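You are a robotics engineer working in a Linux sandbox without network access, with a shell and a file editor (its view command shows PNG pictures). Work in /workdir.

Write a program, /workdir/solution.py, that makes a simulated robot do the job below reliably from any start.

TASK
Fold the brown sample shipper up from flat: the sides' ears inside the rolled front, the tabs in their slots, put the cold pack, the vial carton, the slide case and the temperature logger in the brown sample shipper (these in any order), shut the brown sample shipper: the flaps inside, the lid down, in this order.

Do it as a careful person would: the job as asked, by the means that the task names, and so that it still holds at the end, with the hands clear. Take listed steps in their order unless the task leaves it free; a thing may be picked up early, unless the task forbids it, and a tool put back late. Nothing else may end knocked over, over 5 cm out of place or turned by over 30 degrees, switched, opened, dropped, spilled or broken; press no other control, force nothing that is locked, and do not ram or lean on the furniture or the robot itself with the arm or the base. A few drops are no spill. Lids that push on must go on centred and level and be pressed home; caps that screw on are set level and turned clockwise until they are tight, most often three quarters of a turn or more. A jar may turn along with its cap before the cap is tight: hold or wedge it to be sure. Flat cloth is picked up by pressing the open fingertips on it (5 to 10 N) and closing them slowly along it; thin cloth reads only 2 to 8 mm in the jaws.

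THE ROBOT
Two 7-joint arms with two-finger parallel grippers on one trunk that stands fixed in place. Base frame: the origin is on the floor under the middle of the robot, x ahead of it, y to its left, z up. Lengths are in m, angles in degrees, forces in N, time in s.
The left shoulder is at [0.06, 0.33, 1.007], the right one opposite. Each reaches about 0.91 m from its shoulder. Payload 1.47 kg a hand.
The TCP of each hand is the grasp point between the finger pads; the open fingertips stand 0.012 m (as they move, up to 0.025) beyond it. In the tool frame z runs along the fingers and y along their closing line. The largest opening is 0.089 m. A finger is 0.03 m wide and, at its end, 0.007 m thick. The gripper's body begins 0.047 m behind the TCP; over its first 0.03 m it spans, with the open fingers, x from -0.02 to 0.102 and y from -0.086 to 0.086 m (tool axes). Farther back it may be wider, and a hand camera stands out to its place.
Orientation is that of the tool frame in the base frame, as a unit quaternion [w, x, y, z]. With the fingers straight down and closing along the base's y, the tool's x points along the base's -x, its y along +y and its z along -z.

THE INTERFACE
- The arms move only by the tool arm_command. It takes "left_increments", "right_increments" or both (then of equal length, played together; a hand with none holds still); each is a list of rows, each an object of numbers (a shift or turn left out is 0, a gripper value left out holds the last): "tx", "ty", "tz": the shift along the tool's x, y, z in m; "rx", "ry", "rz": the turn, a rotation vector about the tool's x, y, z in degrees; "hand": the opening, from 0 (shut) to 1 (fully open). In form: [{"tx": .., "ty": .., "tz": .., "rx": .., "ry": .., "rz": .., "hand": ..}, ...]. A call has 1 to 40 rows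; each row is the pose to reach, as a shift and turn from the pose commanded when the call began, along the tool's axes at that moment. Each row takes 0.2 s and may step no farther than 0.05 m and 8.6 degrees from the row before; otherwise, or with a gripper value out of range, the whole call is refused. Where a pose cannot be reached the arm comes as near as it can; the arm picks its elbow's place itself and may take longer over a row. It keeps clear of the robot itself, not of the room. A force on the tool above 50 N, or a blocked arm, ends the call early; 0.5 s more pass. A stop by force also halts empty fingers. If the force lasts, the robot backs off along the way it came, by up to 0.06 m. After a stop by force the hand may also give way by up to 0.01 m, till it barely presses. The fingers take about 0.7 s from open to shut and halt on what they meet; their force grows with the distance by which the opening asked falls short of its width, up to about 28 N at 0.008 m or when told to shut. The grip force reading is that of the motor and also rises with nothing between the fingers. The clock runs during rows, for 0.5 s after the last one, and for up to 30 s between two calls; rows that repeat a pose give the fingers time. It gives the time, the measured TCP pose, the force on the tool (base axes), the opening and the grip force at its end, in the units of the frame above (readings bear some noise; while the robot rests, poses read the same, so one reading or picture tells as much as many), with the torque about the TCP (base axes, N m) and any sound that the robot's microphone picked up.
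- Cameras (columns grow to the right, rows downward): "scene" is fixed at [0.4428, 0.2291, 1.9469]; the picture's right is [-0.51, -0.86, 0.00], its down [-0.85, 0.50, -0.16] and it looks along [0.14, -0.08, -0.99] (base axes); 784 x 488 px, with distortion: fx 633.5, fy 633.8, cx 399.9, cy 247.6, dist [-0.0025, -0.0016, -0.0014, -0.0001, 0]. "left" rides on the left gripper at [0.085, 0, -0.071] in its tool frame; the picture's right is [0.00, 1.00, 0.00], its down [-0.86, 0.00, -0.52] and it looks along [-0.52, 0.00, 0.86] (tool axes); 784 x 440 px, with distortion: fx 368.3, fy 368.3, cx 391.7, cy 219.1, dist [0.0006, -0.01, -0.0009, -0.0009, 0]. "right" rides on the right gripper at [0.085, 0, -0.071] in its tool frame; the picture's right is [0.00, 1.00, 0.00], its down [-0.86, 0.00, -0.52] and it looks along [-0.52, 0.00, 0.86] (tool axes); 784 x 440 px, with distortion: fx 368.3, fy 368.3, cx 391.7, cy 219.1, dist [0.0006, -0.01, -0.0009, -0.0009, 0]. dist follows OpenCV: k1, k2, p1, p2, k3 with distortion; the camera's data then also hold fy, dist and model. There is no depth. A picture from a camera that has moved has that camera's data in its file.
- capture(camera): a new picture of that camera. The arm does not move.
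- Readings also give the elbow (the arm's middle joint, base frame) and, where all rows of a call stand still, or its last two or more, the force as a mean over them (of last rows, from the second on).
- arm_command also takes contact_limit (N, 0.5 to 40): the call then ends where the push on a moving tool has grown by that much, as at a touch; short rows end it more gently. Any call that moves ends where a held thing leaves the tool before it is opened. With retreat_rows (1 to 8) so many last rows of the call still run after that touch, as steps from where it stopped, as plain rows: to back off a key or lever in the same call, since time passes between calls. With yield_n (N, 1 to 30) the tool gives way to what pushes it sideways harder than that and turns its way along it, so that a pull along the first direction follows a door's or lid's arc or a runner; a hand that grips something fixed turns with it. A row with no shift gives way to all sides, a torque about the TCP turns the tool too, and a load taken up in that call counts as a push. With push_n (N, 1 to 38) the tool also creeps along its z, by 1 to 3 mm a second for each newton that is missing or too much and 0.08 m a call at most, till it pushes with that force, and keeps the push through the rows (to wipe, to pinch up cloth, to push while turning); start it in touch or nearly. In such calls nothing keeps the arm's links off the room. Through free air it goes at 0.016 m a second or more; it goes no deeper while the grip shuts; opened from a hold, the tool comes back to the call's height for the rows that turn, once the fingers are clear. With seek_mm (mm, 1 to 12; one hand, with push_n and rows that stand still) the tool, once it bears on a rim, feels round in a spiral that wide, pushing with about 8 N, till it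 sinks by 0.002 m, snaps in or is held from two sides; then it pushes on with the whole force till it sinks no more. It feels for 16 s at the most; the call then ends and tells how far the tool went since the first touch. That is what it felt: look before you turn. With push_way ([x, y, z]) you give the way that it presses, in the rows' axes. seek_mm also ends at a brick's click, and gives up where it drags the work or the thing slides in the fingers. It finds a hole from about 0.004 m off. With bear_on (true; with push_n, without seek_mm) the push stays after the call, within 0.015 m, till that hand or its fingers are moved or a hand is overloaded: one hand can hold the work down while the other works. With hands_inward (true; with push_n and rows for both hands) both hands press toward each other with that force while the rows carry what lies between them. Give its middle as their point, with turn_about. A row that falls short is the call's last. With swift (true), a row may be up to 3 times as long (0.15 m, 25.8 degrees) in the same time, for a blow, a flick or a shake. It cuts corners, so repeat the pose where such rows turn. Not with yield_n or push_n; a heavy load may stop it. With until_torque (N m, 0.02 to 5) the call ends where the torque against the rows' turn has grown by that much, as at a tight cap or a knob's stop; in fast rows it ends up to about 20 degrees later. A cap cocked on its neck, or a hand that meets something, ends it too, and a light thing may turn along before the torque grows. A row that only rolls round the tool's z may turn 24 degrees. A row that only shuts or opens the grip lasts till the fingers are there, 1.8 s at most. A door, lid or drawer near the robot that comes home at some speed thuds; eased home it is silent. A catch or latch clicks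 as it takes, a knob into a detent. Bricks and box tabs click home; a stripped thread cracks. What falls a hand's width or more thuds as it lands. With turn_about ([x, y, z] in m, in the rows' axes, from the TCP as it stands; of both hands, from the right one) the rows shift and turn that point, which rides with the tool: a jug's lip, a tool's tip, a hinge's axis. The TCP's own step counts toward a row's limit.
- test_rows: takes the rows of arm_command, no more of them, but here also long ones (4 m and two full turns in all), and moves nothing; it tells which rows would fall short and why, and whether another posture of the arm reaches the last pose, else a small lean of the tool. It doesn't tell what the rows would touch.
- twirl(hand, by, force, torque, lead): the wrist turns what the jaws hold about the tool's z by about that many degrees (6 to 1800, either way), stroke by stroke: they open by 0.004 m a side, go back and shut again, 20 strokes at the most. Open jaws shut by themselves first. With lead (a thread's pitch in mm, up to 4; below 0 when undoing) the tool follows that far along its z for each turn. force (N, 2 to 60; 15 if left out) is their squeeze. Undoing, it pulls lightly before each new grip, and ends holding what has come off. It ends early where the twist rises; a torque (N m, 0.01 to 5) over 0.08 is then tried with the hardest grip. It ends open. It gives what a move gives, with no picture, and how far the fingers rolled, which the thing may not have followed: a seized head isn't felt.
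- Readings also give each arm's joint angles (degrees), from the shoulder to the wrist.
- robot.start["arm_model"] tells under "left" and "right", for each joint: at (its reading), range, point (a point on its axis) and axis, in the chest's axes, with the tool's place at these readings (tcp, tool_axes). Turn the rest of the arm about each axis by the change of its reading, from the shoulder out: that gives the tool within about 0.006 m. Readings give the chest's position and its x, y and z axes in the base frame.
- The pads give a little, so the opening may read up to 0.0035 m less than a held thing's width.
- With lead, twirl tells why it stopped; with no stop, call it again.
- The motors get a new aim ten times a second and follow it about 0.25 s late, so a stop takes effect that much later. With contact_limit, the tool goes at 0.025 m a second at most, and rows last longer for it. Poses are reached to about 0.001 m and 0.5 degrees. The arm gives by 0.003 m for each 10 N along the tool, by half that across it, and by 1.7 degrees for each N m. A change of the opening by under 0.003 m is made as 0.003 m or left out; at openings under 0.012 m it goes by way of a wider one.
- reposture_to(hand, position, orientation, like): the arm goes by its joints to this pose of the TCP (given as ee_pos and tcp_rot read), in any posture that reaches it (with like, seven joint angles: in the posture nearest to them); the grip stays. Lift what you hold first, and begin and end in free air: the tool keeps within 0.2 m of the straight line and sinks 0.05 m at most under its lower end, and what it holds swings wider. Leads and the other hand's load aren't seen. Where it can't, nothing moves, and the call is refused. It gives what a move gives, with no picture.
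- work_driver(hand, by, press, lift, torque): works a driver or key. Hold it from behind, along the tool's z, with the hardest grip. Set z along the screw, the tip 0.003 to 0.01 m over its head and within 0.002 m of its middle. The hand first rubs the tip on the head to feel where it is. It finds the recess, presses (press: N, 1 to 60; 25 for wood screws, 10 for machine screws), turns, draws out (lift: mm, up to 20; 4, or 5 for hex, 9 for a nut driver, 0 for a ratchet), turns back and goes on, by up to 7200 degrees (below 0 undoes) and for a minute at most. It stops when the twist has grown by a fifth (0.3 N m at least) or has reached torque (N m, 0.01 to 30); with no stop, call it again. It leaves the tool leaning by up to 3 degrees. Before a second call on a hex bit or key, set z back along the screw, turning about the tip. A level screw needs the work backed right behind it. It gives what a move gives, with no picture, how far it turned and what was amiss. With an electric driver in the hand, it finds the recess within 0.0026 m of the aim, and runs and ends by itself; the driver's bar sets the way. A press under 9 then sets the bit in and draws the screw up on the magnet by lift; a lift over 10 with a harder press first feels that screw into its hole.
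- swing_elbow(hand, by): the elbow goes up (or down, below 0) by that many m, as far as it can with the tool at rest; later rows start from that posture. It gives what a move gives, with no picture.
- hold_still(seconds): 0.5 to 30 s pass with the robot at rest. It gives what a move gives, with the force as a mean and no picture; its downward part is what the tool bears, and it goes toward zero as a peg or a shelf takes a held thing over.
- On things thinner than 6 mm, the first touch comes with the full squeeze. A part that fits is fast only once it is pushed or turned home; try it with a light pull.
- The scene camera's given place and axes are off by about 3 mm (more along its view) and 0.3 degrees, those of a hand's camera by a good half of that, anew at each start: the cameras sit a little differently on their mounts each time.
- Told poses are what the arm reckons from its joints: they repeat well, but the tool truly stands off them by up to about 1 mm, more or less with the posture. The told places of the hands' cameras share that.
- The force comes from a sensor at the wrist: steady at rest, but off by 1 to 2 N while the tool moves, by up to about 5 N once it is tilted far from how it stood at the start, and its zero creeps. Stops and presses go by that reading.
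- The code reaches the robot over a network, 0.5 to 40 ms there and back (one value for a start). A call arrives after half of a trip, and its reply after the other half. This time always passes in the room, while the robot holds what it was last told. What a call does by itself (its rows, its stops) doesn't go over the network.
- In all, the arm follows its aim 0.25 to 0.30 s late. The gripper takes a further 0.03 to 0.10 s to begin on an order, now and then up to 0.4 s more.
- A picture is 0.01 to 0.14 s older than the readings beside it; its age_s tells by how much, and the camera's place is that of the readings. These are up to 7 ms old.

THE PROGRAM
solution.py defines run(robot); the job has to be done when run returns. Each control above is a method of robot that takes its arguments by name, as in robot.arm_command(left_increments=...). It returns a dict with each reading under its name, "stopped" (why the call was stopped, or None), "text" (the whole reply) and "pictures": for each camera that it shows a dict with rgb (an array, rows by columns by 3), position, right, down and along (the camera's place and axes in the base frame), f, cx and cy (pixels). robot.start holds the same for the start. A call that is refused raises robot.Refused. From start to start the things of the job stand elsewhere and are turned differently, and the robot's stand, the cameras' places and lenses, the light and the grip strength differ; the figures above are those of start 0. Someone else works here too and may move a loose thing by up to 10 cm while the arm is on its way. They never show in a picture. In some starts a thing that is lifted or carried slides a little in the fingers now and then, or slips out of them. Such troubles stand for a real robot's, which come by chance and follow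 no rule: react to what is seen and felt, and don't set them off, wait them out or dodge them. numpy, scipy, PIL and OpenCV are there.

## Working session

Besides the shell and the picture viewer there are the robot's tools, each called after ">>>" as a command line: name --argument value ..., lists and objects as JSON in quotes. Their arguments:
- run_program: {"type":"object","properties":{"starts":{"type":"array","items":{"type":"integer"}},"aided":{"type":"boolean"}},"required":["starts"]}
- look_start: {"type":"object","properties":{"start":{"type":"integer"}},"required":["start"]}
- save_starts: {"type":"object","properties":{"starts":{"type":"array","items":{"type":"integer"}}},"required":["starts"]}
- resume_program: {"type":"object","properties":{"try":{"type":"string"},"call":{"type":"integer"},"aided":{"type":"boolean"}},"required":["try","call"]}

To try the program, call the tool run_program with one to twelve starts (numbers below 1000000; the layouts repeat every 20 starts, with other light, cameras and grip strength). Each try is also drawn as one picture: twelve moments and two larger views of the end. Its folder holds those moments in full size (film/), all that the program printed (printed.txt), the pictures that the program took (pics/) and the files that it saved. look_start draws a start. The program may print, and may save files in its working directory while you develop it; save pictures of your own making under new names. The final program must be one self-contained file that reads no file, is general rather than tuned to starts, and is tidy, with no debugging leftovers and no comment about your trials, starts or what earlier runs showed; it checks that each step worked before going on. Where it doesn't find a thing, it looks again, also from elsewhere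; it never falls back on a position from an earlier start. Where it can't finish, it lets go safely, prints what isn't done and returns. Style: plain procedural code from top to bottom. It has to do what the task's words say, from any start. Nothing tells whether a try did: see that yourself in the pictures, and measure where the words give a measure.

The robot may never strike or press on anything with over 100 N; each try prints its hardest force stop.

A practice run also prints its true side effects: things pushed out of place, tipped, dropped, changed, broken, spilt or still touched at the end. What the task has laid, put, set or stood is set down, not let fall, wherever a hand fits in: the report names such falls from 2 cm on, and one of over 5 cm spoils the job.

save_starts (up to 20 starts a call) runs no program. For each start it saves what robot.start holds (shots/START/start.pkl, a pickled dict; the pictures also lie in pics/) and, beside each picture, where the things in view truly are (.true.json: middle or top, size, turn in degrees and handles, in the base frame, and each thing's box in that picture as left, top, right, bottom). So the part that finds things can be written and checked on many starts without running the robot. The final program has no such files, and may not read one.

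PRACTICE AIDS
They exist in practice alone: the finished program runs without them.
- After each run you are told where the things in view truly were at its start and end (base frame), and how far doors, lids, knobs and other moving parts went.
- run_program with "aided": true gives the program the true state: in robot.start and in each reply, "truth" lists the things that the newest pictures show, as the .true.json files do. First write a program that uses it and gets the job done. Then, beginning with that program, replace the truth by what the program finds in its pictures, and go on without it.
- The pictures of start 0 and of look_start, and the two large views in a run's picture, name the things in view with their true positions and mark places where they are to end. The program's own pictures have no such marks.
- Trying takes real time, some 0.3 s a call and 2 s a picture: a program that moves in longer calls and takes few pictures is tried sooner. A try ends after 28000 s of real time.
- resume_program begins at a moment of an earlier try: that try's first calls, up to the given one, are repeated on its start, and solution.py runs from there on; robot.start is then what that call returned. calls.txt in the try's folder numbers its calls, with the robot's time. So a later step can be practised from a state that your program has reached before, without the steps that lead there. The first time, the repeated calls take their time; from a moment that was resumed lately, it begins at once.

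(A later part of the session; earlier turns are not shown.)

```bash
cd /workdir; cat core.py main.py dbg.py build.py
```

```text
import re
from itertools import product

import cv2
import numpy as np
from scipy.optimize import least_squares
from scipy.spatial import ConvexHull
from scipy.spatial.transform import Rotation

X, Y, Z = U, V, W = np.eye(3)
DOWN = np.diag([-1.0, 1.0, -1.0])
SHOULDER = {'left': np.array([60.0, 330.0, 1007.0]), 'right': np.array([60.0, -330.0, 1007.0])}
OTHER = {'left': 'right', 'right': 'left'}
REACH, FULL_REACH = 610.0, 638.0
POSTURE = [40, -45, -21, 122, -15, 99, -143]
OPEN = 89.0
TABLE = 850.0
CAMERAS = ('scene', 'left', 'right')
ITEMS = {
    'cold pack': {'size': (75, 45, 17), 'spot': (-27, 35)},
    'vial carton': {'size': (52, 36, 22), 'spot': (32, 46)},
    'slide case': {'size': (82, 30, 17), 'spot': (32, -28)},
    'temperature logger': {'size': (60, 32, 16), 'spot': (-30, -39)},
}
S = {}


class Trouble(Exception):
    """A step did not work."""


def sind(a):
    return np.sin(np.radians(a))


def cosd(a):
    return np.cos(np.radians(a))


def vec(*a):
    return np.array(a, float)


def unit(a):
    return np.asarray(a, float) / np.linalg.norm(a)


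def rot(axis, degrees):
    return Rotation.from_rotvec(unit(axis) * np.radians(degrees)).as_matrix()


def axes(z, x):
    z = unit(z)
    x = unit(np.asarray(x, float) - z * (z @ x))
    return np.column_stack([x, np.cross(z, x), z])


def tip_z(gap):
    """How far the fingertips stand beyond the TCP at this opening."""
    return np.sqrt(55.0 ** 2 - (gap / 2 - 9) ** 2) - 29.6


TIP = vec(0, 0, tip_z(0))
NOSE = vec(-15, 0, tip_z(0))


def measured(hand):
    w, x, y, z = S['reading'][hand + '_tcp_rot']
    return np.array(S['reading'][hand + '_ee_pos']) * 1000, Rotation.from_quat([x, y, z, w]).as_matrix()


def force(hand):
    """Force on the tool in the shipper's axes."""
    return S['turn'].T @ S['reading'][hand + '_ft_force']


def opening(hand):
    return S['reading'][hand + '_grip_width'] * 1000


def lean_and_yaw(hand, R):
    """Splits an orientation into its lean and a yaw within the range of this arm's wrist."""
    z = R[:, 2]
    axis = np.cross(-Z, z)
    size = np.linalg.norm(axis)
    lean = axis / size * np.arctan2(size, -z[2]) if size > 1e-9 else np.zeros(3)
    x = Rotation.from_rotvec(-lean).apply(R[:, 0])
    yaw = np.degrees(np.arctan2(-x[1], -x[0]))
    return lean, (yaw + 45) % 360 - 45 if hand == 'left' else 45 - (45 - yaw) % 360


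def between(hand, a, b, t):
    (lean_a, yaw_a), (lean_b, yaw_b) = lean_and_yaw(hand, a[1]), lean_and_yaw(hand, b[1])
    lean = Rotation.from_rotvec(lean_a + (lean_b - lean_a) * t).as_matrix()
    return a[0] + (b[0] - a[0]) * t, lean @ rot(Z, yaw_a + (yaw_b - yaw_a) * t) @ DOWN


def rows_needed(hand, a, b, step, turn):
    way = [between(hand, a, b, t)[1] for t in np.linspace(0, 1, 9)]
    angle = 8 * max(np.degrees(Rotation.from_matrix(p.T @ q).magnitude()) for p, q in zip(way, way[1:]))
    return max(np.linalg.norm(b[0] - a[0]) / step, angle / turn)


def increment(hand, p, R):
    p0, R0 = S['aim'][hand]
    numbers = np.r_[R0.T @ (p - p0) / 1000, Rotation.from_matrix(R0.T @ R).as_rotvec(degrees=True)]
    return dict(zip(('tx', 'ty', 'tz', 'rx', 'ry', 'rz'), numbers.tolist()))


def can_reach(hand, way):
    return 'fall short' not in S['robot'].test_rows(**{hand + '_increments': [increment(hand, p, R) for p, R, _ in way]})['text']


def move(ways, step=40.0, turn=8.0, carrying=False, **options):
    """Takes each hand through its poses (position, orientation, opening or None); true if it ended at a touch."""
    ways = {hand: way if isinstance(way, list) else [way] for hand, way in ways.items()}
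    rows, legs, last = {hand: [] for hand in ways}, [], dict(S['aim'])
    for i in range(max(len(way) for way in ways.values())):
        goal = {hand: way[min(i, len(way) - 1)] for hand, way in ways.items()}
        n = int(np.ceil(max(1, max(rows_needed(hand, last[hand], goal[hand], step, turn) for hand in ways) - 1e-6)))
        legs += [i] * n
        for hand in ways:
            rows[hand] += [between(hand, last[hand], goal[hand], j / n) + (goal[hand][2],) for j in range(1, n + 1)]
            last[hand] = goal[hand]
    for first in range(0, len(legs), 40):
        call = {}
        for hand in ways:
            part = rows[hand][first:first + 40]
            call[hand + '_increments'] = [increment(hand, p, R) | ({} if gap is None else {'hand': min(gap / OPEN, 1.0)}) for p, R, gap in part]
            S['aim'][hand] = part[-1][:2]
        reply = S['reading'] = S['robot'].arm_command(**call, **options)
        heard(reply, ways, options)  #DBG
        stopped = reply['stopped'] or ''
        S['clicks'] += str(reply.get('heard', '')).count('click')
        still = {hand: [S['aim'][hand] + (None,)] for hand in OTHER if hand not in ways}
        short = [hand for hand in ways if any(hand + ' hand out of reach' in key for key in reply)]
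        for hand in OTHER if stopped else short:
            S['aim'][hand] = measured(hand)
        if 'left the tool' in stopped and not carrying:
            row = re.search(r'row (\d+)', stopped)
            leg = legs[min(first + int(row.group(1)) - 1, len(legs) - 1) if row else first]
            return move({hand: way[min(leg, len(way) - 1):] for hand, way in (ways | still).items()}, step, turn, **options)
        if stopped and 'contact_limit' in options and 'left the tool' not in stopped:
            return True
        if stopped:
            raise Trouble(stopped)
        if short:
            raise Trouble('the %s hand cannot reach' % short[0])
    return False


def wait(seconds):
    S['reading'] = S['robot'].hold_still(seconds=seconds)
    note(S['reading'])  #DBG


def to_base(point):
    return S['origin'] + S['turn'] @ np.asarray(point, float)


def to_box(point):
    return S['turn'].T @ (np.asarray(point, float) - S['origin'])


def pose(point, R, local=TIP, gap=None):
    """The pose that puts a point of the tool at a point of the shipper's frame; R is in the shipper's axes."""
    R = S['turn'] @ R
    return to_base(point) - R @ np.asarray(local, float), R, gap


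def where(hand, local):
    p, R = measured(hand)
    return to_box(p + R @ local)


def shifted(hand, by, gap=None):
    p, R = S['aim'][hand]
    return p + S['turn'] @ np.asarray(by, float), R, gap


def toward_shoulder(hand, point):
    return unit((to_box(SHOULDER[hand]) - point) * vec(1, 1, 0))


def stretch(hand, p, R):
    """How far the wrist is from the shoulder in this pose."""
    d = p - 247 * R[:, 2] - SHOULDER[hand]
    along = d @ R[:, 2]
    return np.hypot(along, np.sqrt(d @ d - along ** 2) - 76)


def lean_for_reach(hand, points, R, way):
    """The least lean of the hand's top along way that brings the wrist within reach at all these points."""
    for angle in range(0, 41, 2):
        if all(stretch(hand, *pose(point, rot(np.cross(W, way), angle) @ R)[:2]) < REACH for point in points):
            break
    return rot(np.cross(W, way), angle)


def in_reach(hand, goal, limit=REACH):
    """A pose in free air, drawn toward the shoulder as far as the arm needs."""
    p, R, gap = goal
    while stretch(hand, p, R) > limit:
        p = p + 5 * unit((SHOULDER[hand] - p) * vec(1, 1, 0))
    return p, R, gap


def air(hand, *goals):
    """Takes the shut hand through points over the shipper, fingers down; each goal also names the camera's side."""
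    move({hand: [in_reach(hand, pose(point, axes(-W, camera), gap=0)) for point, camera in goals]})


def rest_pose(hand):
    """Up and back, from where the hand's camera overlooks the table."""
    side = 1 if hand == 'left' else -1
    return vec(330, 330 * side, 1130), rot(Z, 15 * side) @ DOWN, OPEN


def park(*hands):
    ways = {}
    for hand in hands:
        p, R = S['aim'][hand]
        if np.linalg.norm(p - rest_pose(hand)[0]) > 5:
            ways[hand] = [in_reach(hand, (vec(p[0], p[1], max(p[2], 1000)), R, None)), rest_pose(hand)]
    if ways:
        move(ways)


def unwind(hand):
    """Brings an arm to rest in the posture that the wrist's range is reckoned from."""
    p, R, _ = rest_pose(hand)
    turn = np.roll(Rotation.from_matrix(R).as_quat(), 1)
    S['reading'] = S['robot'].reposture_to(hand=hand, position=(p / 1000).tolist(), orientation=turn.tolist(), like=POSTURE)
    S['aim'] = {hand: measured(hand) for hand in OTHER}


def clear_hands():
    """Lets go of what the fingers hold and takes both hands away."""
    for hand in OTHER:
        try:
            p, R = measured(hand)
            if S['reading'][hand + '_gripper_force'] > 5 and opening(hand) > 1:
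                move({hand: (p, R, opening(hand) + 12)})
            if p[2] < 1020:
                move({hand: in_reach(hand, (p - 70 * R[:, 2], R, None), FULL_REACH)}, step=15)
            park(hand)
        except (Trouble, S['robot'].Refused) as trouble:
            print('The %s hand did not get clear: %s.' % (hand, trouble))


def succeeds(step):
    """Does a step and looks at the outcome; after trouble it looks anew and tries again."""
    for attempt in range(3):
        try:
            if attempt and step is not find_shipper:
                look()
            step()
            park('left', 'right')
            look()
            return True
        except (Trouble, S['robot'].Refused) as trouble:
            print('Trouble: %s.' % trouble)
            log('TROUBLE', trouble, [(k, S['reading'][k]) for k in S['reading'] if 'joint a' in k or 'ee_pos' in k]); st('end')  #DBG
            clear_hands()
    return False


def run(robot):
    S.clear()
    S.update(robot=robot, reading=robot.start, clicks=0, folds={}, loaded=[], table={}, mount={camera: np.zeros(6) for camera in CAMERAS})
    S['aim'] = {hand: measured(hand) for hand in OTHER}
    steps = [
        ('find the blank', find_shipper),
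        ('raise the far side', raise_far_side),
        ('raise the near side and bend the back ears in', raise_near_side),
        ('bend the front ears in and crease the front', curl_front),
        ('roll the front and seat its tabs', lock_front),
        *[('put in item %d' % number, load_next) for number in (1, 2, 3, 4)],
        ('make room for the lid', slide_for_creases),
        ('crease the near wing', crease_near_wing),
        ('crease the far wing', crease_far_wing),
        ('crease the flap', crease_flap),
        ('make room for the hands', slide_for_shutting),
        ('tuck the flaps in and shut the lid', shut_lid),
    ]
    first = begin(robot)  #DBG
    for number, (what, step) in enumerate(steps):
        if number < first: continue  #DBG
        mark(number, what)  #DBG
        if not succeeds(step):
            print('Not done: %s.' % '; '.join(what for what, _ in steps[number:]))
            return
    wait(10); look(); st('end')  #DBG
    print('The shipper is folded, loaded and shut.')
import json, pickle, time
np.set_printoptions(precision=1, suppress=True, linewidth=200)
SHORT = {'left side':'LS','right side':'RS','left front ear':'LFe','right front ear':'RFe','left back ear':'LBe','right back ear':'RBe','front wall':'FW','wall top':'WT','inner wall':'IW','back wall':'BW','lid':'LID','left lid wing':'LW','right lid wing':'RW','lid flap':'FL'}
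TR = {}
RESUME = None
def log(*a):
    with open('log.txt', 'a') as f: print(*a, file=f)
def note(r):
    t = r.get('truth')
    if t:
        for th in (t['things'] if isinstance(t, dict) else t): TR[th['name']] = dict(th, t=S['reading']['t'])
def heard(r, ways, options):
    known = ('stopped', 'text', 't', 'pictures', 'truth', 'chest position', 'chest axes')
    extra = {k: r[k] for k in r if k not in known and not k.startswith(('left_', 'right_')) and 'joints allow' not in k}
    if extra and not all(k.startswith('stopped in row') for k in extra): log('   EXTRA', r['t'], extra)
    if r['stopped'] and ('contact_limit' not in options or 'left the' in r['stopped']): log('   STOP', r['stopped'][:90])
    note(r)
    with open('log.jsonl', 'a') as f:
        f.write(json.dumps({k: r[k] for k in r if k.startswith(('left_', 'right_')) or k == 't'} | {'aim_' + h: [S['aim'][h][0].tolist(), S['aim'][h][1].tolist()] for h in OTHER}) + '\n')
def st(*tag):
    if 'turn' not in S: return
    now = S['reading']['t']
    a = {n[21:]: t for n, t in TR.items() if 'shipper' in n and 'now' in t}
    t = TR.get('brown sample shipper')
    d = (np.round(to_box(np.array(t['centre']) * 1000)), round(t['yaw'] - S['place'][2], 1), t['tilt']) if t else ()
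    old = S.setdefault('shown', {})
    new = {k: round(a[k]['now']) for k in SHORT if k in a and (abs(a[k]['now'] - old.get(k, 0)) > 1.5 or tag == ('end',))}
    old.update(new)
    short = lambda v: '(' + ' '.join('%.0f' % x for x in v) + ')'
    log('%5.1f' % now, *tag, 'L' + short(force('left')), 'R' + short(force('right')), ' '.join('%s=%d%s' % (SHORT[k], new[k], '' if a[k]['t'] >= now - 0.01 else '?') for k in new), *(('|', short(d[0][:2]), d[1], d[2] or '') if d and (np.abs(d[0][:2]).max() > 2.5 or abs(d[1]) > 1.2 or d[2]) else ()))
def seen(tag, support):
    t = TR.get('brown sample shipper')
    log('   %s' % tag, S['place'], 'err', (S['place'] - (t['centre'][0] * 1000, t['centre'][1] * 1000, t['yaw'])) if t else '', 'n', support, [len(e[1]) for e in S['edges']], 'stray', S['strays'], 'call', S['robot'].calls)
def seen_item(name, place, score, support):
    t = TR.get(name); d = ''
    if t: d = place - (t['centre'][0] * 1000, t['centre'][1] * 1000, t['yaw']); d[2] = (d[2] + 90) % 180 - 90; d = (d, t['centre'][2], t['tilt'])
    log('   item', name, in_shipper_frame(place)[0][:2], 'err', d, round(score, 2), support, 'call', S['robot'].calls)
class Counted:
    def __init__(self, robot): self.robot, self.calls, self.start, self.Refused = robot, 0, robot.start, robot.Refused
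    def __getattr__(self, name):
        def call(**k):
            self.calls += 1
            r = getattr(self.robot, name)(**k)
            if name == 'capture': note(r)
            return r
        return call
def mark(number, what):
    log('=====', number, what, S['reading']['t'], 'call', S['robot'].calls)
    with open('state%d.txt' % number, 'w') as f: f.write(repr(pickle.dumps({k: S[k] for k in ('folds', 'loaded', 'table', 'mount', 'place') if k in S} | {'calls': S['robot'].calls})))
def begin(robot):
    S['robot'] = Counted(robot); note(robot.start)
    if not RESUME: return 0
    S.update(pickle.loads(RESUME[1])); S['robot'].calls = S.pop('calls'); set_place(S['place']); look()
    return RESUME[0]
import sys, re
src = ''.join(open(f).read() for f in ['core.py', 'see.py', 'fold.py', 'load.py', 'lid.py', 'main.py'])
if sys.argv[1:] == ['final']:
    src = ''.join(l for l in src.splitlines(True) if '#DBG' not in l)
else:
    src += open('dbg.py').read()
    if len(sys.argv) > 2 and sys.argv[1] != 'extra':
        src += '\nRESUME = (%s, %s)\n' % (sys.argv[2], open('runs/%s/state%s.txt' % (sys.argv[1], sys.argv[2])).read())
    if sys.argv[1:2] == ['extra']: src += ''.join(open(f).read() for f in sys.argv[2:])
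open('solution.py', 'w').write(src)
```

```bash
cd /workdir; cat load.py lid.py
```

```text
def clearance(points, places):
    """How far these points of the base frame stay from the items at these places; below 0 inside one."""
    least = 99
    for name, place in places.items():
        out = np.abs((points.reshape(-1, 3) - (place[0], place[1], 0)) @ rot(Z, place[2]))[:, :2] - np.array(ITEMS[name]['size'][:2]) / 2
        least = min(least, (np.linalg.norm(np.maximum(out, 0), axis=1) + np.minimum(out.max(1), 0)).min())
    return least


def find_items():
    """The places of the items that are not in the shipper yet."""
    return {name: fit(S['pictures'], name, look_for(name, S['pictures']))[0] for name in ITEMS if name not in S['loaded']}


def close_look(hand, name, near):
    """An item's place in a new picture of the hand's camera."""
    picture, around = take_picture(hand), np.arange(-150, 150, 1.5)
    guess, score = search(picture, name, near[0] + around, near[1] + around, range(0, 180, 6))
    if score < 0.5:
        raise Trouble('the %s is not under the hand' % name)
    place, support = fit([picture], name, guess)
    seen_item(name, place, score, support)  #DBG
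    return place


def in_shipper_frame(place):
    return to_box((place[0], place[1], TABLE)), rot(Z, place[2] - S['place'][2]) @ U


def grip_pose(grip, centre, along, high, gap=None):
    """The pose that holds an item between two upright faces, the hand's top leaning away from the camera's side."""
    lean = grip['lean']
    R = rot(np.cross(along, W), lean) @ axes(-W, along)
    point = centre + W * (5 + 15 * abs(sind(lean)) + high) + along * 5 * sind(lean)
    return pose(point, R, (0, 0, tip_z(grip['width'])), gap)


def wrist_room(hand, R):
    """How many degrees this orientation is from the ends of the wrist's range."""
    yaw = lean_and_yaw(hand, R)[1] * (1 if hand == 'left' else -1)
    return min(yaw, 315 - yaw)


def plan_grip(width, centre, along, goal, steepest):
    """The hand, the least lean and the camera's side at both ends with which an arm reaches an item and its goal."""
    plans = []
    for hand, lean, here, there in product(OTHER, range(-15, steepest + 1, 5), (along, -along), (V, -V)):
        grip = {'hand': hand, 'lean': lean, 'width': width, 'here': here, 'there': there, 'goal': goal}
        ends = [grip_pose(grip, centre, here, 30), grip_pose(grip, goal, there, 55)]
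        far = max(stretch(hand, p, R) for p, R, _ in ends)
        if far < FULL_REACH and all(wrist_room(hand, R) > 0 for _, R, _ in ends):
            yaws = [lean_and_yaw(hand, R)[1] for _, R, _ in ends]
            plans.append((abs(lean) + 0.03 * (np.ptp(yaws) + np.abs(yaws).max()) + 4 * (hand == 'left') + 0.3 * max(0, far - REACH), grip))
    return min(plans, key=lambda plan: plan[0])[1] if plans else None


def choose_grip(name, place):
    """A grip that takes an item to its spot, or else one that brings it nearer, to the table before the shipper."""
    (length, width, _), (centre, along), nearer = ITEMS[name]['size'], in_shipper_frame(place), vec(0, -150, 0)
    grip = plan_grip(width, centre, along, vec(*ITEMS[name]['spot'], 3), 30)
    grip = grip or plan_grip(width, centre, along, nearer, 45) or plan_grip(length, centre, np.cross(W, along), nearer, 45)
    if not grip:
        raise Trouble('the %s is out of reach' % name)
    return grip


def pick_up(name, place):
    for _ in range(3):
        grip = choose_grip(name, place)
        hand, here, width = grip['hand'], grip['here'], grip['width']
        log(name, hand, grip['lean'], grip['goal'])  #DBG
        park(OTHER[hand])
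        move({hand: [in_reach(hand, grip_pose(grip, in_shipper_frame(place)[0], here, high, width + 10), FULL_REACH) for high in (110, 60)]})
        before, place = place, close_look(hand, name, place)
        if np.linalg.norm((place - before)[:2]) < 15 and abs(sind(place[2] - before[2])) < 0.25:
            break
    else:
        raise Trouble('the %s does not stay in place' % name)
    centre, along = in_shipper_frame(place)
    here = max((rot(W, turn) @ along for turn in (0, 90, 180, 270)), key=lambda way: way @ here)
    move({hand: grip_pose(grip, centre, here, 24)})
    if move({hand: grip_pose(grip, centre, here, 0)}, contact_limit=4):
        raise Trouble('the fingers met something on the way to the %s' % name)
    move({hand: grip_pose(grip, centre, here, 0, width - 9)})
    st('grip', opening(hand))  #DBG
    if abs(opening(hand) - width + 1) > 4:
        raise Trouble('the %s is not in the fingers' % name)
    return grip, centre, here


def carry(name, place):
    """Sets an item down at its spot in the shipper, or nearer to it; gives its new place."""
    grip, centre, here = pick_up(name, place)
    hand, goal, there, width = grip['hand'], grip['goal'], grip['there'], grip['width']
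    low = [(centre, here, 28), (vec(goal[0], -150, 0), there, 52)] if centre[1] < -170 else [(centre, here, 53)]
    way = [(centre, here, 8)] + low + [(goal, there, 50), (goal, there, 27)]
    move({hand: [in_reach(hand, grip_pose(grip, *point), FULL_REACH) for point in way]}, carrying=True)
    st('over', opening(hand))  #DBG
    if abs(opening(hand) - width + 1) > 4:
        raise Trouble('the %s slipped out of the fingers' % name)
    move({hand: grip_pose(grip, goal, there, -4)}, carrying=True, contact_limit=3)
    st('down', opening(hand), where(hand, vec(0, 0, tip_z(width))))  #DBG
    move({hand: shifted(hand, (0, 0, 0), width + 6)})
    move({hand: in_reach(hand, grip_pose(grip, goal, there, 70), FULL_REACH)}, step=20)
    return close_look(hand, name, to_base(goal))


def load_next():
    """Puts in the item that leaves the fingers most room."""
    places = find_items()

    def room(name):
        half = ITEMS[name]['size'][1] / 2
        fingers = placed(grid((-15, 0, 15), (-half - 18, -half - 7, half + 7, half + 18), 0), places[name])
        return clearance(fingers, {other: place for other, place in places.items() if other != name})

    name = max(places, key=room)
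    place = places[name]
    for _ in range(3):
        place = carry(name, place)
        centre, along = in_shipper_frame(place)
        if np.linalg.norm(centre[:2] - ITEMS[name]['spot']) < 8 and abs(along[0]) < 0.2:
            S['loaded'].append(name)
            return
    raise Trouble('the %s is not at its spot' % name)


def side_pose(side, v, high, gap, tilt=0):
    """The right fingers astride a side; tilt turns them with the shipper about its front edge."""
    R = rot(U, 30) @ axes(-W, -V)
    return pose(vec(0, -93, 0) + rot(U, tilt) @ (vec(76.5 * side, 93 + v, 28) - high * R[:, 2]), rot(U, tilt) @ R, (0, 0, tip_z(3)), gap)


def take_side(side, v):
    move({'right': [in_reach('right', side_pose(side, v, 100, 26)), side_pose(side, v, 35, 26), side_pose(side, v, 0, 26)]})
    move({'right': side_pose(side, v, 0, 0)})
    st('side', opening('right'))  #DBG
    if not 1 < opening('right') < 6:
        raise Trouble('the side is not in the fingers')


def slide_shipper(x, y):
    """Draws the shipper by its near side to this place, square to the robot."""
    if np.abs(S['place'] - (x, y, 0)).max() > 8:
        take_side(-1, 0)
        set_place(vec(x, y, 0))
        move({'right': side_pose(-1, 0, 0, 0)}, step=15, turn=2)
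        move({'right': side_pose(-1, 0, 0, 26)})
        move({'right': in_reach('right', side_pose(-1, 0, 70, 26))})
        st('slid')  #DBG


def slide_for_creases():
    """The lid's end comes to lie where the base lay, so that the hand has free room around it."""
    x, y, _ = S['place']
    slide_shipper(x, max(y - 245, -100))


def slide_for_shutting():
    """The far wing comes within reach of the upright right hand."""
    x = S['place'][0]
    slide_shipper(x - np.clip(x - 540, 0, 40), -100 if x < 520 else -160)


def crease_near_wing():
    hold('right', 25, 215, -V, 40, 29)
    air('left', ((-130, 260, 200), -U))
    raise_panel('near wing', (30, 60), 'left', flat_panel(-71.5, 235, -U, 37), 96, 0)
    air('left', ((-50, 330, 130), -U))
    let_go('right', 100)


def crease_far_wing():
    hold('right', -15, 245, -V, 40, 29)
    air('left', ((110, 370, 130), -U))
    raise_panel('far wing', (30, 60), 'left', flat_panel(71.5, 272, U, 37, rot(U, -30) @ axes(-W, -U)), 96, 0)
    air('left', ((60, 370, 130), -U))
    let_go('right', 100)


def crease_flap():
    hold('right', 0, 195, -V, 40, 29)
    air('left', ((0, 380, 130), V))
    raise_panel('flap', (80, 115), 'left', flat_panel(0, 309.5, V, 36), 170, 5)
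    let_go('right', 100)


def lid_axes(a):
    """The lid's hinge, its direction and its outer normal when it has swung by a from flat."""
    wall = min(90, max(0.6 * a, a - 11))
    return vec(0, 91.5 + 45 * cosd(wall), 1.5 + 45 * sind(wall)), vec(0, cosd(a), sind(a)), vec(0, sind(a), -cosd(a))


def lid_pose(a):
    """The shut left fingers behind the lid."""
    hinge, along, normal = lid_axes(a)
    R = rot(U, -42) @ axes(-W, -V)
    if a < 50:
        return pose(hinge + 173 * along + 1.5 * normal, R, TIP + vec(15, 0, -22), 0)
    return pose(hinge + 151 * along + normal * (1.5 + 15 * abs(R[:, 0] @ normal)), R, TIP, 0)


def straddle_pose(a, edge, depth, push=0):
    """One left finger on the lid, the other beside its near wing: edge out from the middle and depth under the lid."""
    hinge, along, normal = lid_axes(a)
    lean = np.degrees(np.arcsin((depth + 1.5) / OPEN))
    R = rot(U, max(-46, a - 180)) @ rot(V, -lean) @ axes(-W, -V)
    point = hinge + 136 * along + (OPEN * cosd(lean) - edge) * U + normal * (1.5 + 15 * abs(R[:, 0] @ normal) - push)
    return pose(point, R, (0, np.sign(R[0, 1]) * OPEN / 2, tip_z(OPEN)), OPEN)


def far_wing_pose(a, edge, depth):
    """The shut right fingers beside the far wing: edge out from the middle and depth under the lid."""
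    hinge, along, normal = lid_axes(a)
    R = rot(V, 3) @ axes(-W, U)
    deepest = min(R @ vec(0, y * side, z) @ normal for side in (-1, 1) for y, z in ((5, 0), (12, -7)))
    return pose(hinge + 122 * along + edge * U - normal * (depth + deepest), R, NOSE, 0)


def raise_lid():
    """Tips the shipper so that the left fingers get under the lid, and swings the lid over till it is half shut."""
    take_side(1, 15)
    R = rot(U, -40) @ axes(-W, -V)
    move({'left': [pose((0, 360, 120), R, TIP, 0), pose((0, 345, 13), R, TIP, 0)]})
    move({'right': side_pose(1, 15, 0, 0, 7)}, step=6, turn=2)
    move({'left': pose((0, 295, 13), R, TIP, 0)}, step=15)
    S['folds'] |= {'back': (0, 45, 90), 'lid': (0, 45, 90)}
    move({'right': side_pose(1, 15, 0, 0), 'left': lid_pose(12)}, step=6, turn=2)
    move({'right': side_pose(1, 15, 0, 16)})
    move({'right': side_pose(1, -45, 0, 16)}, step=20)
    move({'right': side_pose(1, -45, 0, 0)})
    st('regrip')  #DBG
    move({'left': [lid_pose(a) for a in (20, 30, 40, 49, 60, 70, 80, 90, 100)]}, step=20)
    move({'left': [straddle_pose(105, 110, -1.5), straddle_pose(110, 110, -1.5), straddle_pose(120, 105, 35), straddle_pose(134, 105, 35)]}, step=15)
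    st('lid')  #DBG
    wait(3)
    move({'right': side_pose(1, -45, 0, 20)})
    move({'right': side_pose(1, -45, 40, 20)}, step=15)
    move({'right': [in_reach('right', shifted('right', (65, -10, 10), 0)), in_reach('right', far_wing_pose(134, 118, 35), FULL_REACH), far_wing_pose(134, 105, 35)]})
    st('free')  #DBG


def tuck_wings():
    """Squeezes both wings square between the hands and lowers the lid till the sides have caught them."""
    def both(a, edge, depth, squeeze):
        return {'left': straddle_pose(a, edge - 3 - squeeze, depth), 'right': far_wing_pose(a, edge - squeeze, depth)}

    for fold, squeeze in ((46, 0), (57, 0.5), (68, 1), (79, 2), (90, 3)):
        move(both(134, 71.5 + 37 * cosd(fold) + 1.5 * sind(fold), 6 + 37 * sind(fold), squeeze), step=3)
        st('fold', fold)  #DBG
    for squeeze in (6.5, 9, 12):
        move(both(134, 73, 43, squeeze), step=4)
        st('squeeze', squeeze)  #DBG
        zero = force('left')
        for a in (137, 140, 144, 148, 153):
            move(both(a, 73, 43, squeeze), step=8)
            st('lower', a)  #DBG
            if force('left')[2] - zero[2] > 6:
                break
        else:
            move(both(153, 88, 43, 0), step=5)
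            st('off')  #DBG
            move({'right': in_reach('right', shifted('right', (15, 0, 60)))})
            park('right')
            return
    raise Trouble('the wings do not go inside')


def press_lid():
    zero = force('left')
    for a, push in ((158, 0), (163, 0), (168, 0), (172, 0), (176, 0), (180, 0), (180, 3), (180, 6)):
        move({'left': straddle_pose(a, 92, 15, push)}, step=6)
        st('lid', a, push)  #DBG
        if not push and force('left')[2] - zero[2] > 14:
            raise Trouble('the lid does not go down')
    wait(4)
    let_go('left', 100)


def shut_lid():
    raise_lid()
    tuck_wings()
    press_lid()
    S['folds'] |= {name: (90,) for name in S['folds']}
```

```bash
cd /workdir; cat see.py
```

```text
def both_sides(*points):
    return list(points) + [(-u, v) for u, v in points]


def blank_panels():
    """Each panel of the blank: its parent, a point on its crease, the way it points when flat, and its outline."""
    panels = {
        'base': (None, (0, 0), U, both_sides((76.5, -91.5), (76.5, 91.5))),
        'front': ('base', (0, -91.5), -V, both_sides((77.5, -91.5), (77.5, -136.5))),
        'roof': ('front', (0, -136.5), -V, both_sides((73, -136.5), (73, -143.3))),
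        'inner': ('roof', (0, -143.3), -V, both_sides((73, -143.3), (71, -185.5))),
        'back': ('base', (0, 91.5), V, both_sides((76, 91.5), (76, 136.5))),
        'lid': ('back', (0, 136.5), V, both_sides((71.5, 136.5), (71.5, 309.5))),
        'flap': ('lid', (0, 309.5), V, both_sides((66, 309.5), (55, 345.5))),
    }
    for su, side in ((-1, 'near'), (1, 'far')):
        for name, parent, hinge, out, outline in (
            ('side', 'base', (76.5, 0), su * U, [(76.5, -88.3), (121, -88.3), (121, 88.3), (76.5, 88.3)]),
            ('front ear', side + ' side', (0, -88.3), -V, [(79, -88.3), (119.5, -88.3), (119.5, -127), (109, -146), (79, -146)]),
            ('back ear', side + ' side', (0, 88.3), V, [(79, 88.3), (119.5, 88.3), (119.5, 121.5), (109, 140.5), (79, 140.5)]),
            ('tab', 'inner', (0, -185.5), -V, [(24, -185.5), (59, -185.5), (59, -188), (24, -188)]),
            ('wing', 'lid', (71.5, 0), su * U, [(71.5, 140.5), (85, 146), (97.5, 161), (108.5, 182), (108.5, 288), (71.5, 302)]),
        ):
            panels[side + ' ' + name] = (parent, (su * hinge[0], hinge[1]), out, [(su * u, v) for u, v in outline])
    return panels


PANELS = blank_panels()
STRAY = 2500
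TINT = {'shipper': vec(0.12, 0.14), 'cold pack': vec(-0.52, -0.5), 'vial carton': vec(0.08, 0.64), 'slide case': vec(-0.65, 0.23), 'temperature logger': vec(0.46, 0.44)}


def solids(thing):
    """A thing as convex sets of corners, each marked as firm or as the room that a loose panel may take."""
    if thing in ITEMS:
        return [(np.array([(x, y, z) for x in (-0.5, 0.5) for y in (-0.5, 0.5) for z in (0, 1)]) * ITEMS[thing]['size'], True)]
    found = []
    for name, panel in PANELS.items():
        corners, firm = np.array([(u, v, w) for u, v in panel[3] for w in (0, 3)], float), True
        while name:
            angles, (name, hinge, out, _) = S['folds'].get(name, (0,)), PANELS[name]
            corners = np.vstack([(corners - (*hinge, 1.5)) @ rot(np.cross(out, W), a).T + (*hinge, 1.5) for a in angles])
            firm = firm and len(angles) == 1
        found.append((corners, firm))
    return found


def placed(points, place):
    """Points of a thing in the base frame; a place is x, y and yaw on the table."""
    return points @ rot(Z, place[2]).T + (place[0], place[1], TABLE)


def take_picture(camera):
    picture = S['robot'].capture(camera=camera)['pictures'][camera]
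    return prepared(picture, camera)  #DBG
def prepared(picture, camera):  #DBG
    logs = np.log(cv2.GaussianBlur(picture['rgb'].astype(np.float32), (0, 0), 0.8) + 12)
    return picture | {'name': camera, 'chroma': logs[..., :2] - logs[..., 1:]}


def in_camera(picture, points):
    """Points of the base frame in a camera's axes, corrected for how the camera sits on its mount."""
    mount, frame = S['mount'][picture['name']], np.column_stack([picture[key] for key in ('right', 'down', 'along')])
    return ((points - np.array(picture['position']) * 1000) @ frame + mount[:3]) @ Rotation.from_rotvec(mount[3:], degrees=True).as_matrix()


def rays(local):
    return local[..., :2] / np.maximum(local[..., 2:], 1)


def chroma_at(picture, ray):
    """The picture's chroma along a grid of rays; not a number outside the picture."""
    x, y = np.moveaxis(np.clip(ray, -2, 2), -1, 0)
    (k1, k2, p1, p2, k3), r = picture.get('dist', np.zeros(5)), x * x + y * y
    gain = 1 + r * (k1 + r * (k2 + r * k3))
    column = picture['f'] * (x * gain + 2 * p1 * x * y + p2 * (r + 2 * x * x)) + picture['cx'] - 0.5
    row = picture.get('fy', picture['f']) * (y * gain + 2 * p2 * x * y + p1 * (r + 2 * y * y)) + picture['cy'] - 0.5
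    return cv2.remap(picture['chroma'], column.astype(np.float32), row.astype(np.float32), cv2.INTER_LINEAR, borderValue=(np.nan, np.nan))


def chroma_of(picture, points):
    return chroma_at(picture, rays(in_camera(picture, points)))


def likeness(picture, chroma, thing):
    """How far each chroma has gone from the table's toward the thing's (1), and whether it passes for the thing's."""
    tint, rest = TINT[thing], np.nan_to_num(chroma - S['table'][picture['name']], nan=0)
    along, across = rest @ tint / (tint @ tint), rest @ (tint[1], -tint[0]) / (tint @ tint)
    return along, (along > 0.5) & (along < 2.5) & (np.abs(across) < (0.8 if thing == 'shipper' else 0.45) * along)


def grid(x, y, z):
    return np.stack(np.broadcast_arrays(np.asarray(x, float)[:, None], y, z), -1)


def search(picture, thing, x, y, yaws):
    """The place on this grid of the table where the thing's outline best frames its colour, and how well (0 to 1)."""
    cell, height = x[1] - x[0], ITEMS[thing]['size'][2] if thing in ITEMS else 3
    top, foot = (likeness(picture, chroma_of(picture, grid(x, y, TABLE + z)), thing)[1].astype(np.float32) for z in (height, 0))
    shape = solids(thing)
    half = int(max(np.linalg.norm(corners[:, :2], axis=1).max() for corners, _ in shape) / cell) + 8
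    best = (-1, None)
    for yaw in yaws:
        mask = np.zeros((2 * half + 1,) * 2, np.uint8)
        for corners, _ in shape:
            cv2.fillConvexPoly(mask, cv2.convexHull(np.round((corners @ rot(Z, yaw).T)[:, 1::-1] / cell + half).astype(np.int32)), 1)
        inside, outside = (cv2.distanceTransform(side, cv2.DIST_L2, 3) for side in (mask, 1 - mask))
        rim, around = (inside > 0) & (inside < (3.5 if thing in ITEMS else 8)), (outside > 1) & (outside < 7)
        score = cv2.filter2D(top, -1, rim / rim.sum(), borderType=0) - cv2.filter2D(top * foot, -1, around / around.sum(), borderType=0)
        i, j = np.unravel_index(score.argmax(), score.shape)
        best = max(best, (score[i, j], vec(x[i], y[j], yaw)), key=lambda entry: entry[0])
    return best[1], best[0]


def silhouette(picture, thing, place, reach):
    """Points on the firm part of a thing's outline in a picture, their outward normals, and the hulls of its solids."""
    points, normals, hulls = [np.zeros((0, 3))], [np.zeros((0, 2))], []
    for corners, firm in solids(thing):
        local = in_camera(picture, placed(corners, place))
        hull = ConvexHull(rays(local))
        hulls.append(hull.equations)
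        for ends, equation in zip(hull.simplices, hull.equations):
            n = int(np.linalg.norm(corners[ends[0]] - corners[ends[1]]) / 4)
            if firm and n > 2 and local[ends, 2].min() > 1:
                points.append(np.linspace(*corners[ends], n + 2)[1:-1])
                normals.append(np.tile(equation[:2], (n, 1)))
    points, normals = np.vstack(points), np.vstack(normals)
    local = in_camera(picture, placed(points, place))
    probes = rays(local)[:, None] + normals[:, None] * np.linspace(1, reach + 3, 4)[:, None] / local[:, None, 2:]
    free = ~covered(probes, hulls).any(1) & (local[:, 2] > 80)
    return points[free], normals[free], hulls


def covered(ray, hulls, margin=0):
    return np.any([(ray @ hull[:, :2].T + hull[:, 2] < margin).all(-1) for hull in hulls], 0)


def find_edges(picture, thing, place, reach):
    """Outline points for which the picture shows an edge within reach, their normals and the edge's ray along them."""
    points, normals, _ = silhouette(picture, thing, place, reach)
    if not len(points):
        return picture, points, normals, np.zeros(0)
    local = in_camera(picture, placed(points, place))
    pitch = np.maximum(0.5 / picture['f'], 0.4 / local[:, 2])
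    offsets = np.arange(-int(reach / 0.4) - 4, int(reach / 0.4) + 5) * pitch[:, None]
    chroma = chroma_at(picture, rays(local)[:, None] + normals[:, None] * offsets[..., None])
    along, alike = likeness(picture, chroma, thing)
    along = np.clip(along, -0.3, 1.6)
    step = sum(along[:, 4 - k:-4 - k] - np.roll(along, -k, 1)[:, 4:-4] for k in (1, 2, 3))
    step *= alike[:, :-8] & (along[:, 8:] < 0.5) & np.isfinite(chroma[:, 8:, 0]) & (np.abs(offsets[:, 4:-4]) * local[:, 2:] < reach)
    weight = np.maximum(step - 0.8 * step.max(1, keepdims=True), 0) * (np.abs(np.arange(step.shape[1]) - step.argmax(1)[:, None]) < 4)
    good = step.max(1) > 1
    edge = (rays(local) * normals).sum(1) + (weight * offsets[:, 4:-4]).sum(1) / np.maximum(weight.sum(1), 1e-9)
    return picture, points[good], normals[good], edge[good]


def misfit(edges, place):
    """How far, in mm, the found edges lie from the outline at this place."""
    apart = []
    for picture, points, normals, edge in edges:
        local = in_camera(picture, placed(points, place))
        apart.append(((rays(local) * normals).sum(1) - edge) * local[:, 2])
    return np.concatenate(apart)


def fit(pictures, thing, guess, cameras=()):
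    """Fits a thing's place to the edges in these pictures, and with it the mounts of the named cameras.

    Also gives how many edge points agree along the thing's width and along its length."""
    spread = np.concatenate([(30, 30, 10)] + [np.repeat((3, 0.3) if name == 'scene' else (1.7, 0.17), 3) for name in cameras])
    prior = np.r_[guess, np.zeros(6 * len(cameras))]

    def errors(values):
        S['mount'].update(zip(cameras, values[3:].reshape(-1, 6)))
        apart = misfit(edges, values[:3])
        return np.r_[np.sign(apart) * np.sqrt(np.log1p((apart * 8 / reach) ** 2)), (values - prior) / spread * 2]

    values = prior
    for reach in (16, 12, 8, 5):
        edges = [find_edges(picture, thing, values[:3], reach) for picture in pictures]
        values = least_squares(errors, values, x_scale=spread, max_nfev=25).x
        S['mount'].update(zip(cameras, values[3:].reshape(-1, 6)))
    agree = np.abs(misfit(edges, values[:3])) < 1.5
    moved = [np.abs(misfit(edges, values[:3] + shift) - misfit(edges, values[:3])) > 0.6 for shift in rot(Z, values[2]).T[:2]]
    S['edges'] = edges  #DBG
    return values[:3], min((agree & sensed).sum() for sensed in moved)


def stray_card(pictures, place):
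    """The largest area, in square mm, that a picture shows as card near the shipper but outside its outline."""
    areas, points = [], placed(grid(np.arange(-170, 170, 2), np.arange(-230, 390, 2), 0), place)
    for picture in pictures:
        local = in_camera(picture, points)
        card = likeness(picture, chroma_at(picture, rays(local)), 'shipper')[1] & (local[..., 2] > 80)
        card[card] = ~covered(rays(local[card]), silhouette(picture, 'shipper', place, 0)[2], 3 / local[card][:, 2:])
        areas.append(4 * int(cv2.morphologyEx(card.astype(np.uint8), cv2.MORPH_OPEN, np.ones((3, 3))).sum()))
    S['strays'] = areas  #DBG
    return max(areas)


def best_match(pictures, thing):
    if thing in ITEMS:
        area = np.arange(200, 900, 1.5), np.arange(-450, 400, 1.5), range(0, 180, 6)
    else:
        area = np.arange(0, 1000, 3), np.arange(-500, 800, 3), range(-45, 46, 3)
    return max((search(picture, thing, *area) for picture in pictures), key=lambda match: match[1])


def look_for(thing, pictures):
    """A thing's rough place in these pictures, or failing that in new ones from other places."""
    for hand, x, y in (('right', 480, -130), ('left', 480, 170), ('right', 380, -250), (None, 0, 0)):
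        place, score = best_match(pictures, thing)
        log('search', thing, place, round(score, 2))  #DBG
        if score > 0.6:
            return place
        if hand is None:
            raise Trouble('the %s is not to be seen' % thing)
        move({hand: (vec(x, y, 1130), rest_pose(hand)[1], OPEN)})
        pictures = [take_picture(hand)]
        park(hand)


def set_place(place):
    S['place'], S['origin'], S['turn'] = place, vec(place[0], place[1], TABLE), rot(Z, place[2])


def find_shipper():
    """Finds the flat blank, and learns from it each camera's colour cast and how it sits on its mount."""
    for hand in OTHER:
        unwind(hand)
    pictures = [take_picture(camera) for camera in CAMERAS]
    for picture in pictures:
        S['table'][picture['name']] = np.nanmedian(chroma_of(picture, grid(np.arange(500, 800, 5), np.arange(-400, 600, 5), TABLE)), (0, 1))
    set_place(look_for('shipper', pictures))
    over_lid = in_reach('left', pose((20, 90, 200), rot(V, -20) @ axes(-W, U), gap=OPEN))
    over_front = in_reach('right', (to_base((0, -190, 240)) - (60, 60, 0), rest_pose('right')[1], OPEN))
    move({'left': over_lid, 'right': over_front})
    pictures += [take_picture(hand) for hand in OTHER]
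    middle = placed(grid(np.arange(-55, 56, 5), np.arange(-170, 320, 5), 3), S['place'])
    for camera in CAMERAS:
        chroma = np.vstack([chroma_of(picture, middle) for picture in pictures if picture['name'] == camera])
        card = likeness({'name': camera}, chroma, 'shipper')[1]
        if card.sum() > 100:
            S['table'][camera] = np.median(chroma[card], 0) - TINT['shipper']
    place, support = fit(pictures, 'shipper', S['place'], CAMERAS)
    if support < 100 or stray_card(pictures, place) > STRAY:
        S['mount'] = {camera: np.zeros(6) for camera in CAMERAS}
        raise Trouble('the pictures of the blank do not agree')
    set_place(place)
    seen('found', support)  #DBG


def look():
    """Measures where the shipper is now, and checks that no panel sticks out where it should not."""
    pictures = S['pictures'] = [take_picture(camera) for camera in CAMERAS]
    for lost in (False, True):
        guess = best_match(pictures, 'shipper')[0] if lost else S['place']
        place, support = fit(pictures, 'shipper', guess)
        place = place if support >= 20 else guess
        if stray_card(pictures, place) < STRAY and (support >= 20 or not lost):
            set_place(place)
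            seen('look', support)  #DBG
            return
        log('look failed', place, support, S['strays'])  #DBG
    raise Trouble('the shipper does not look as it should')
```

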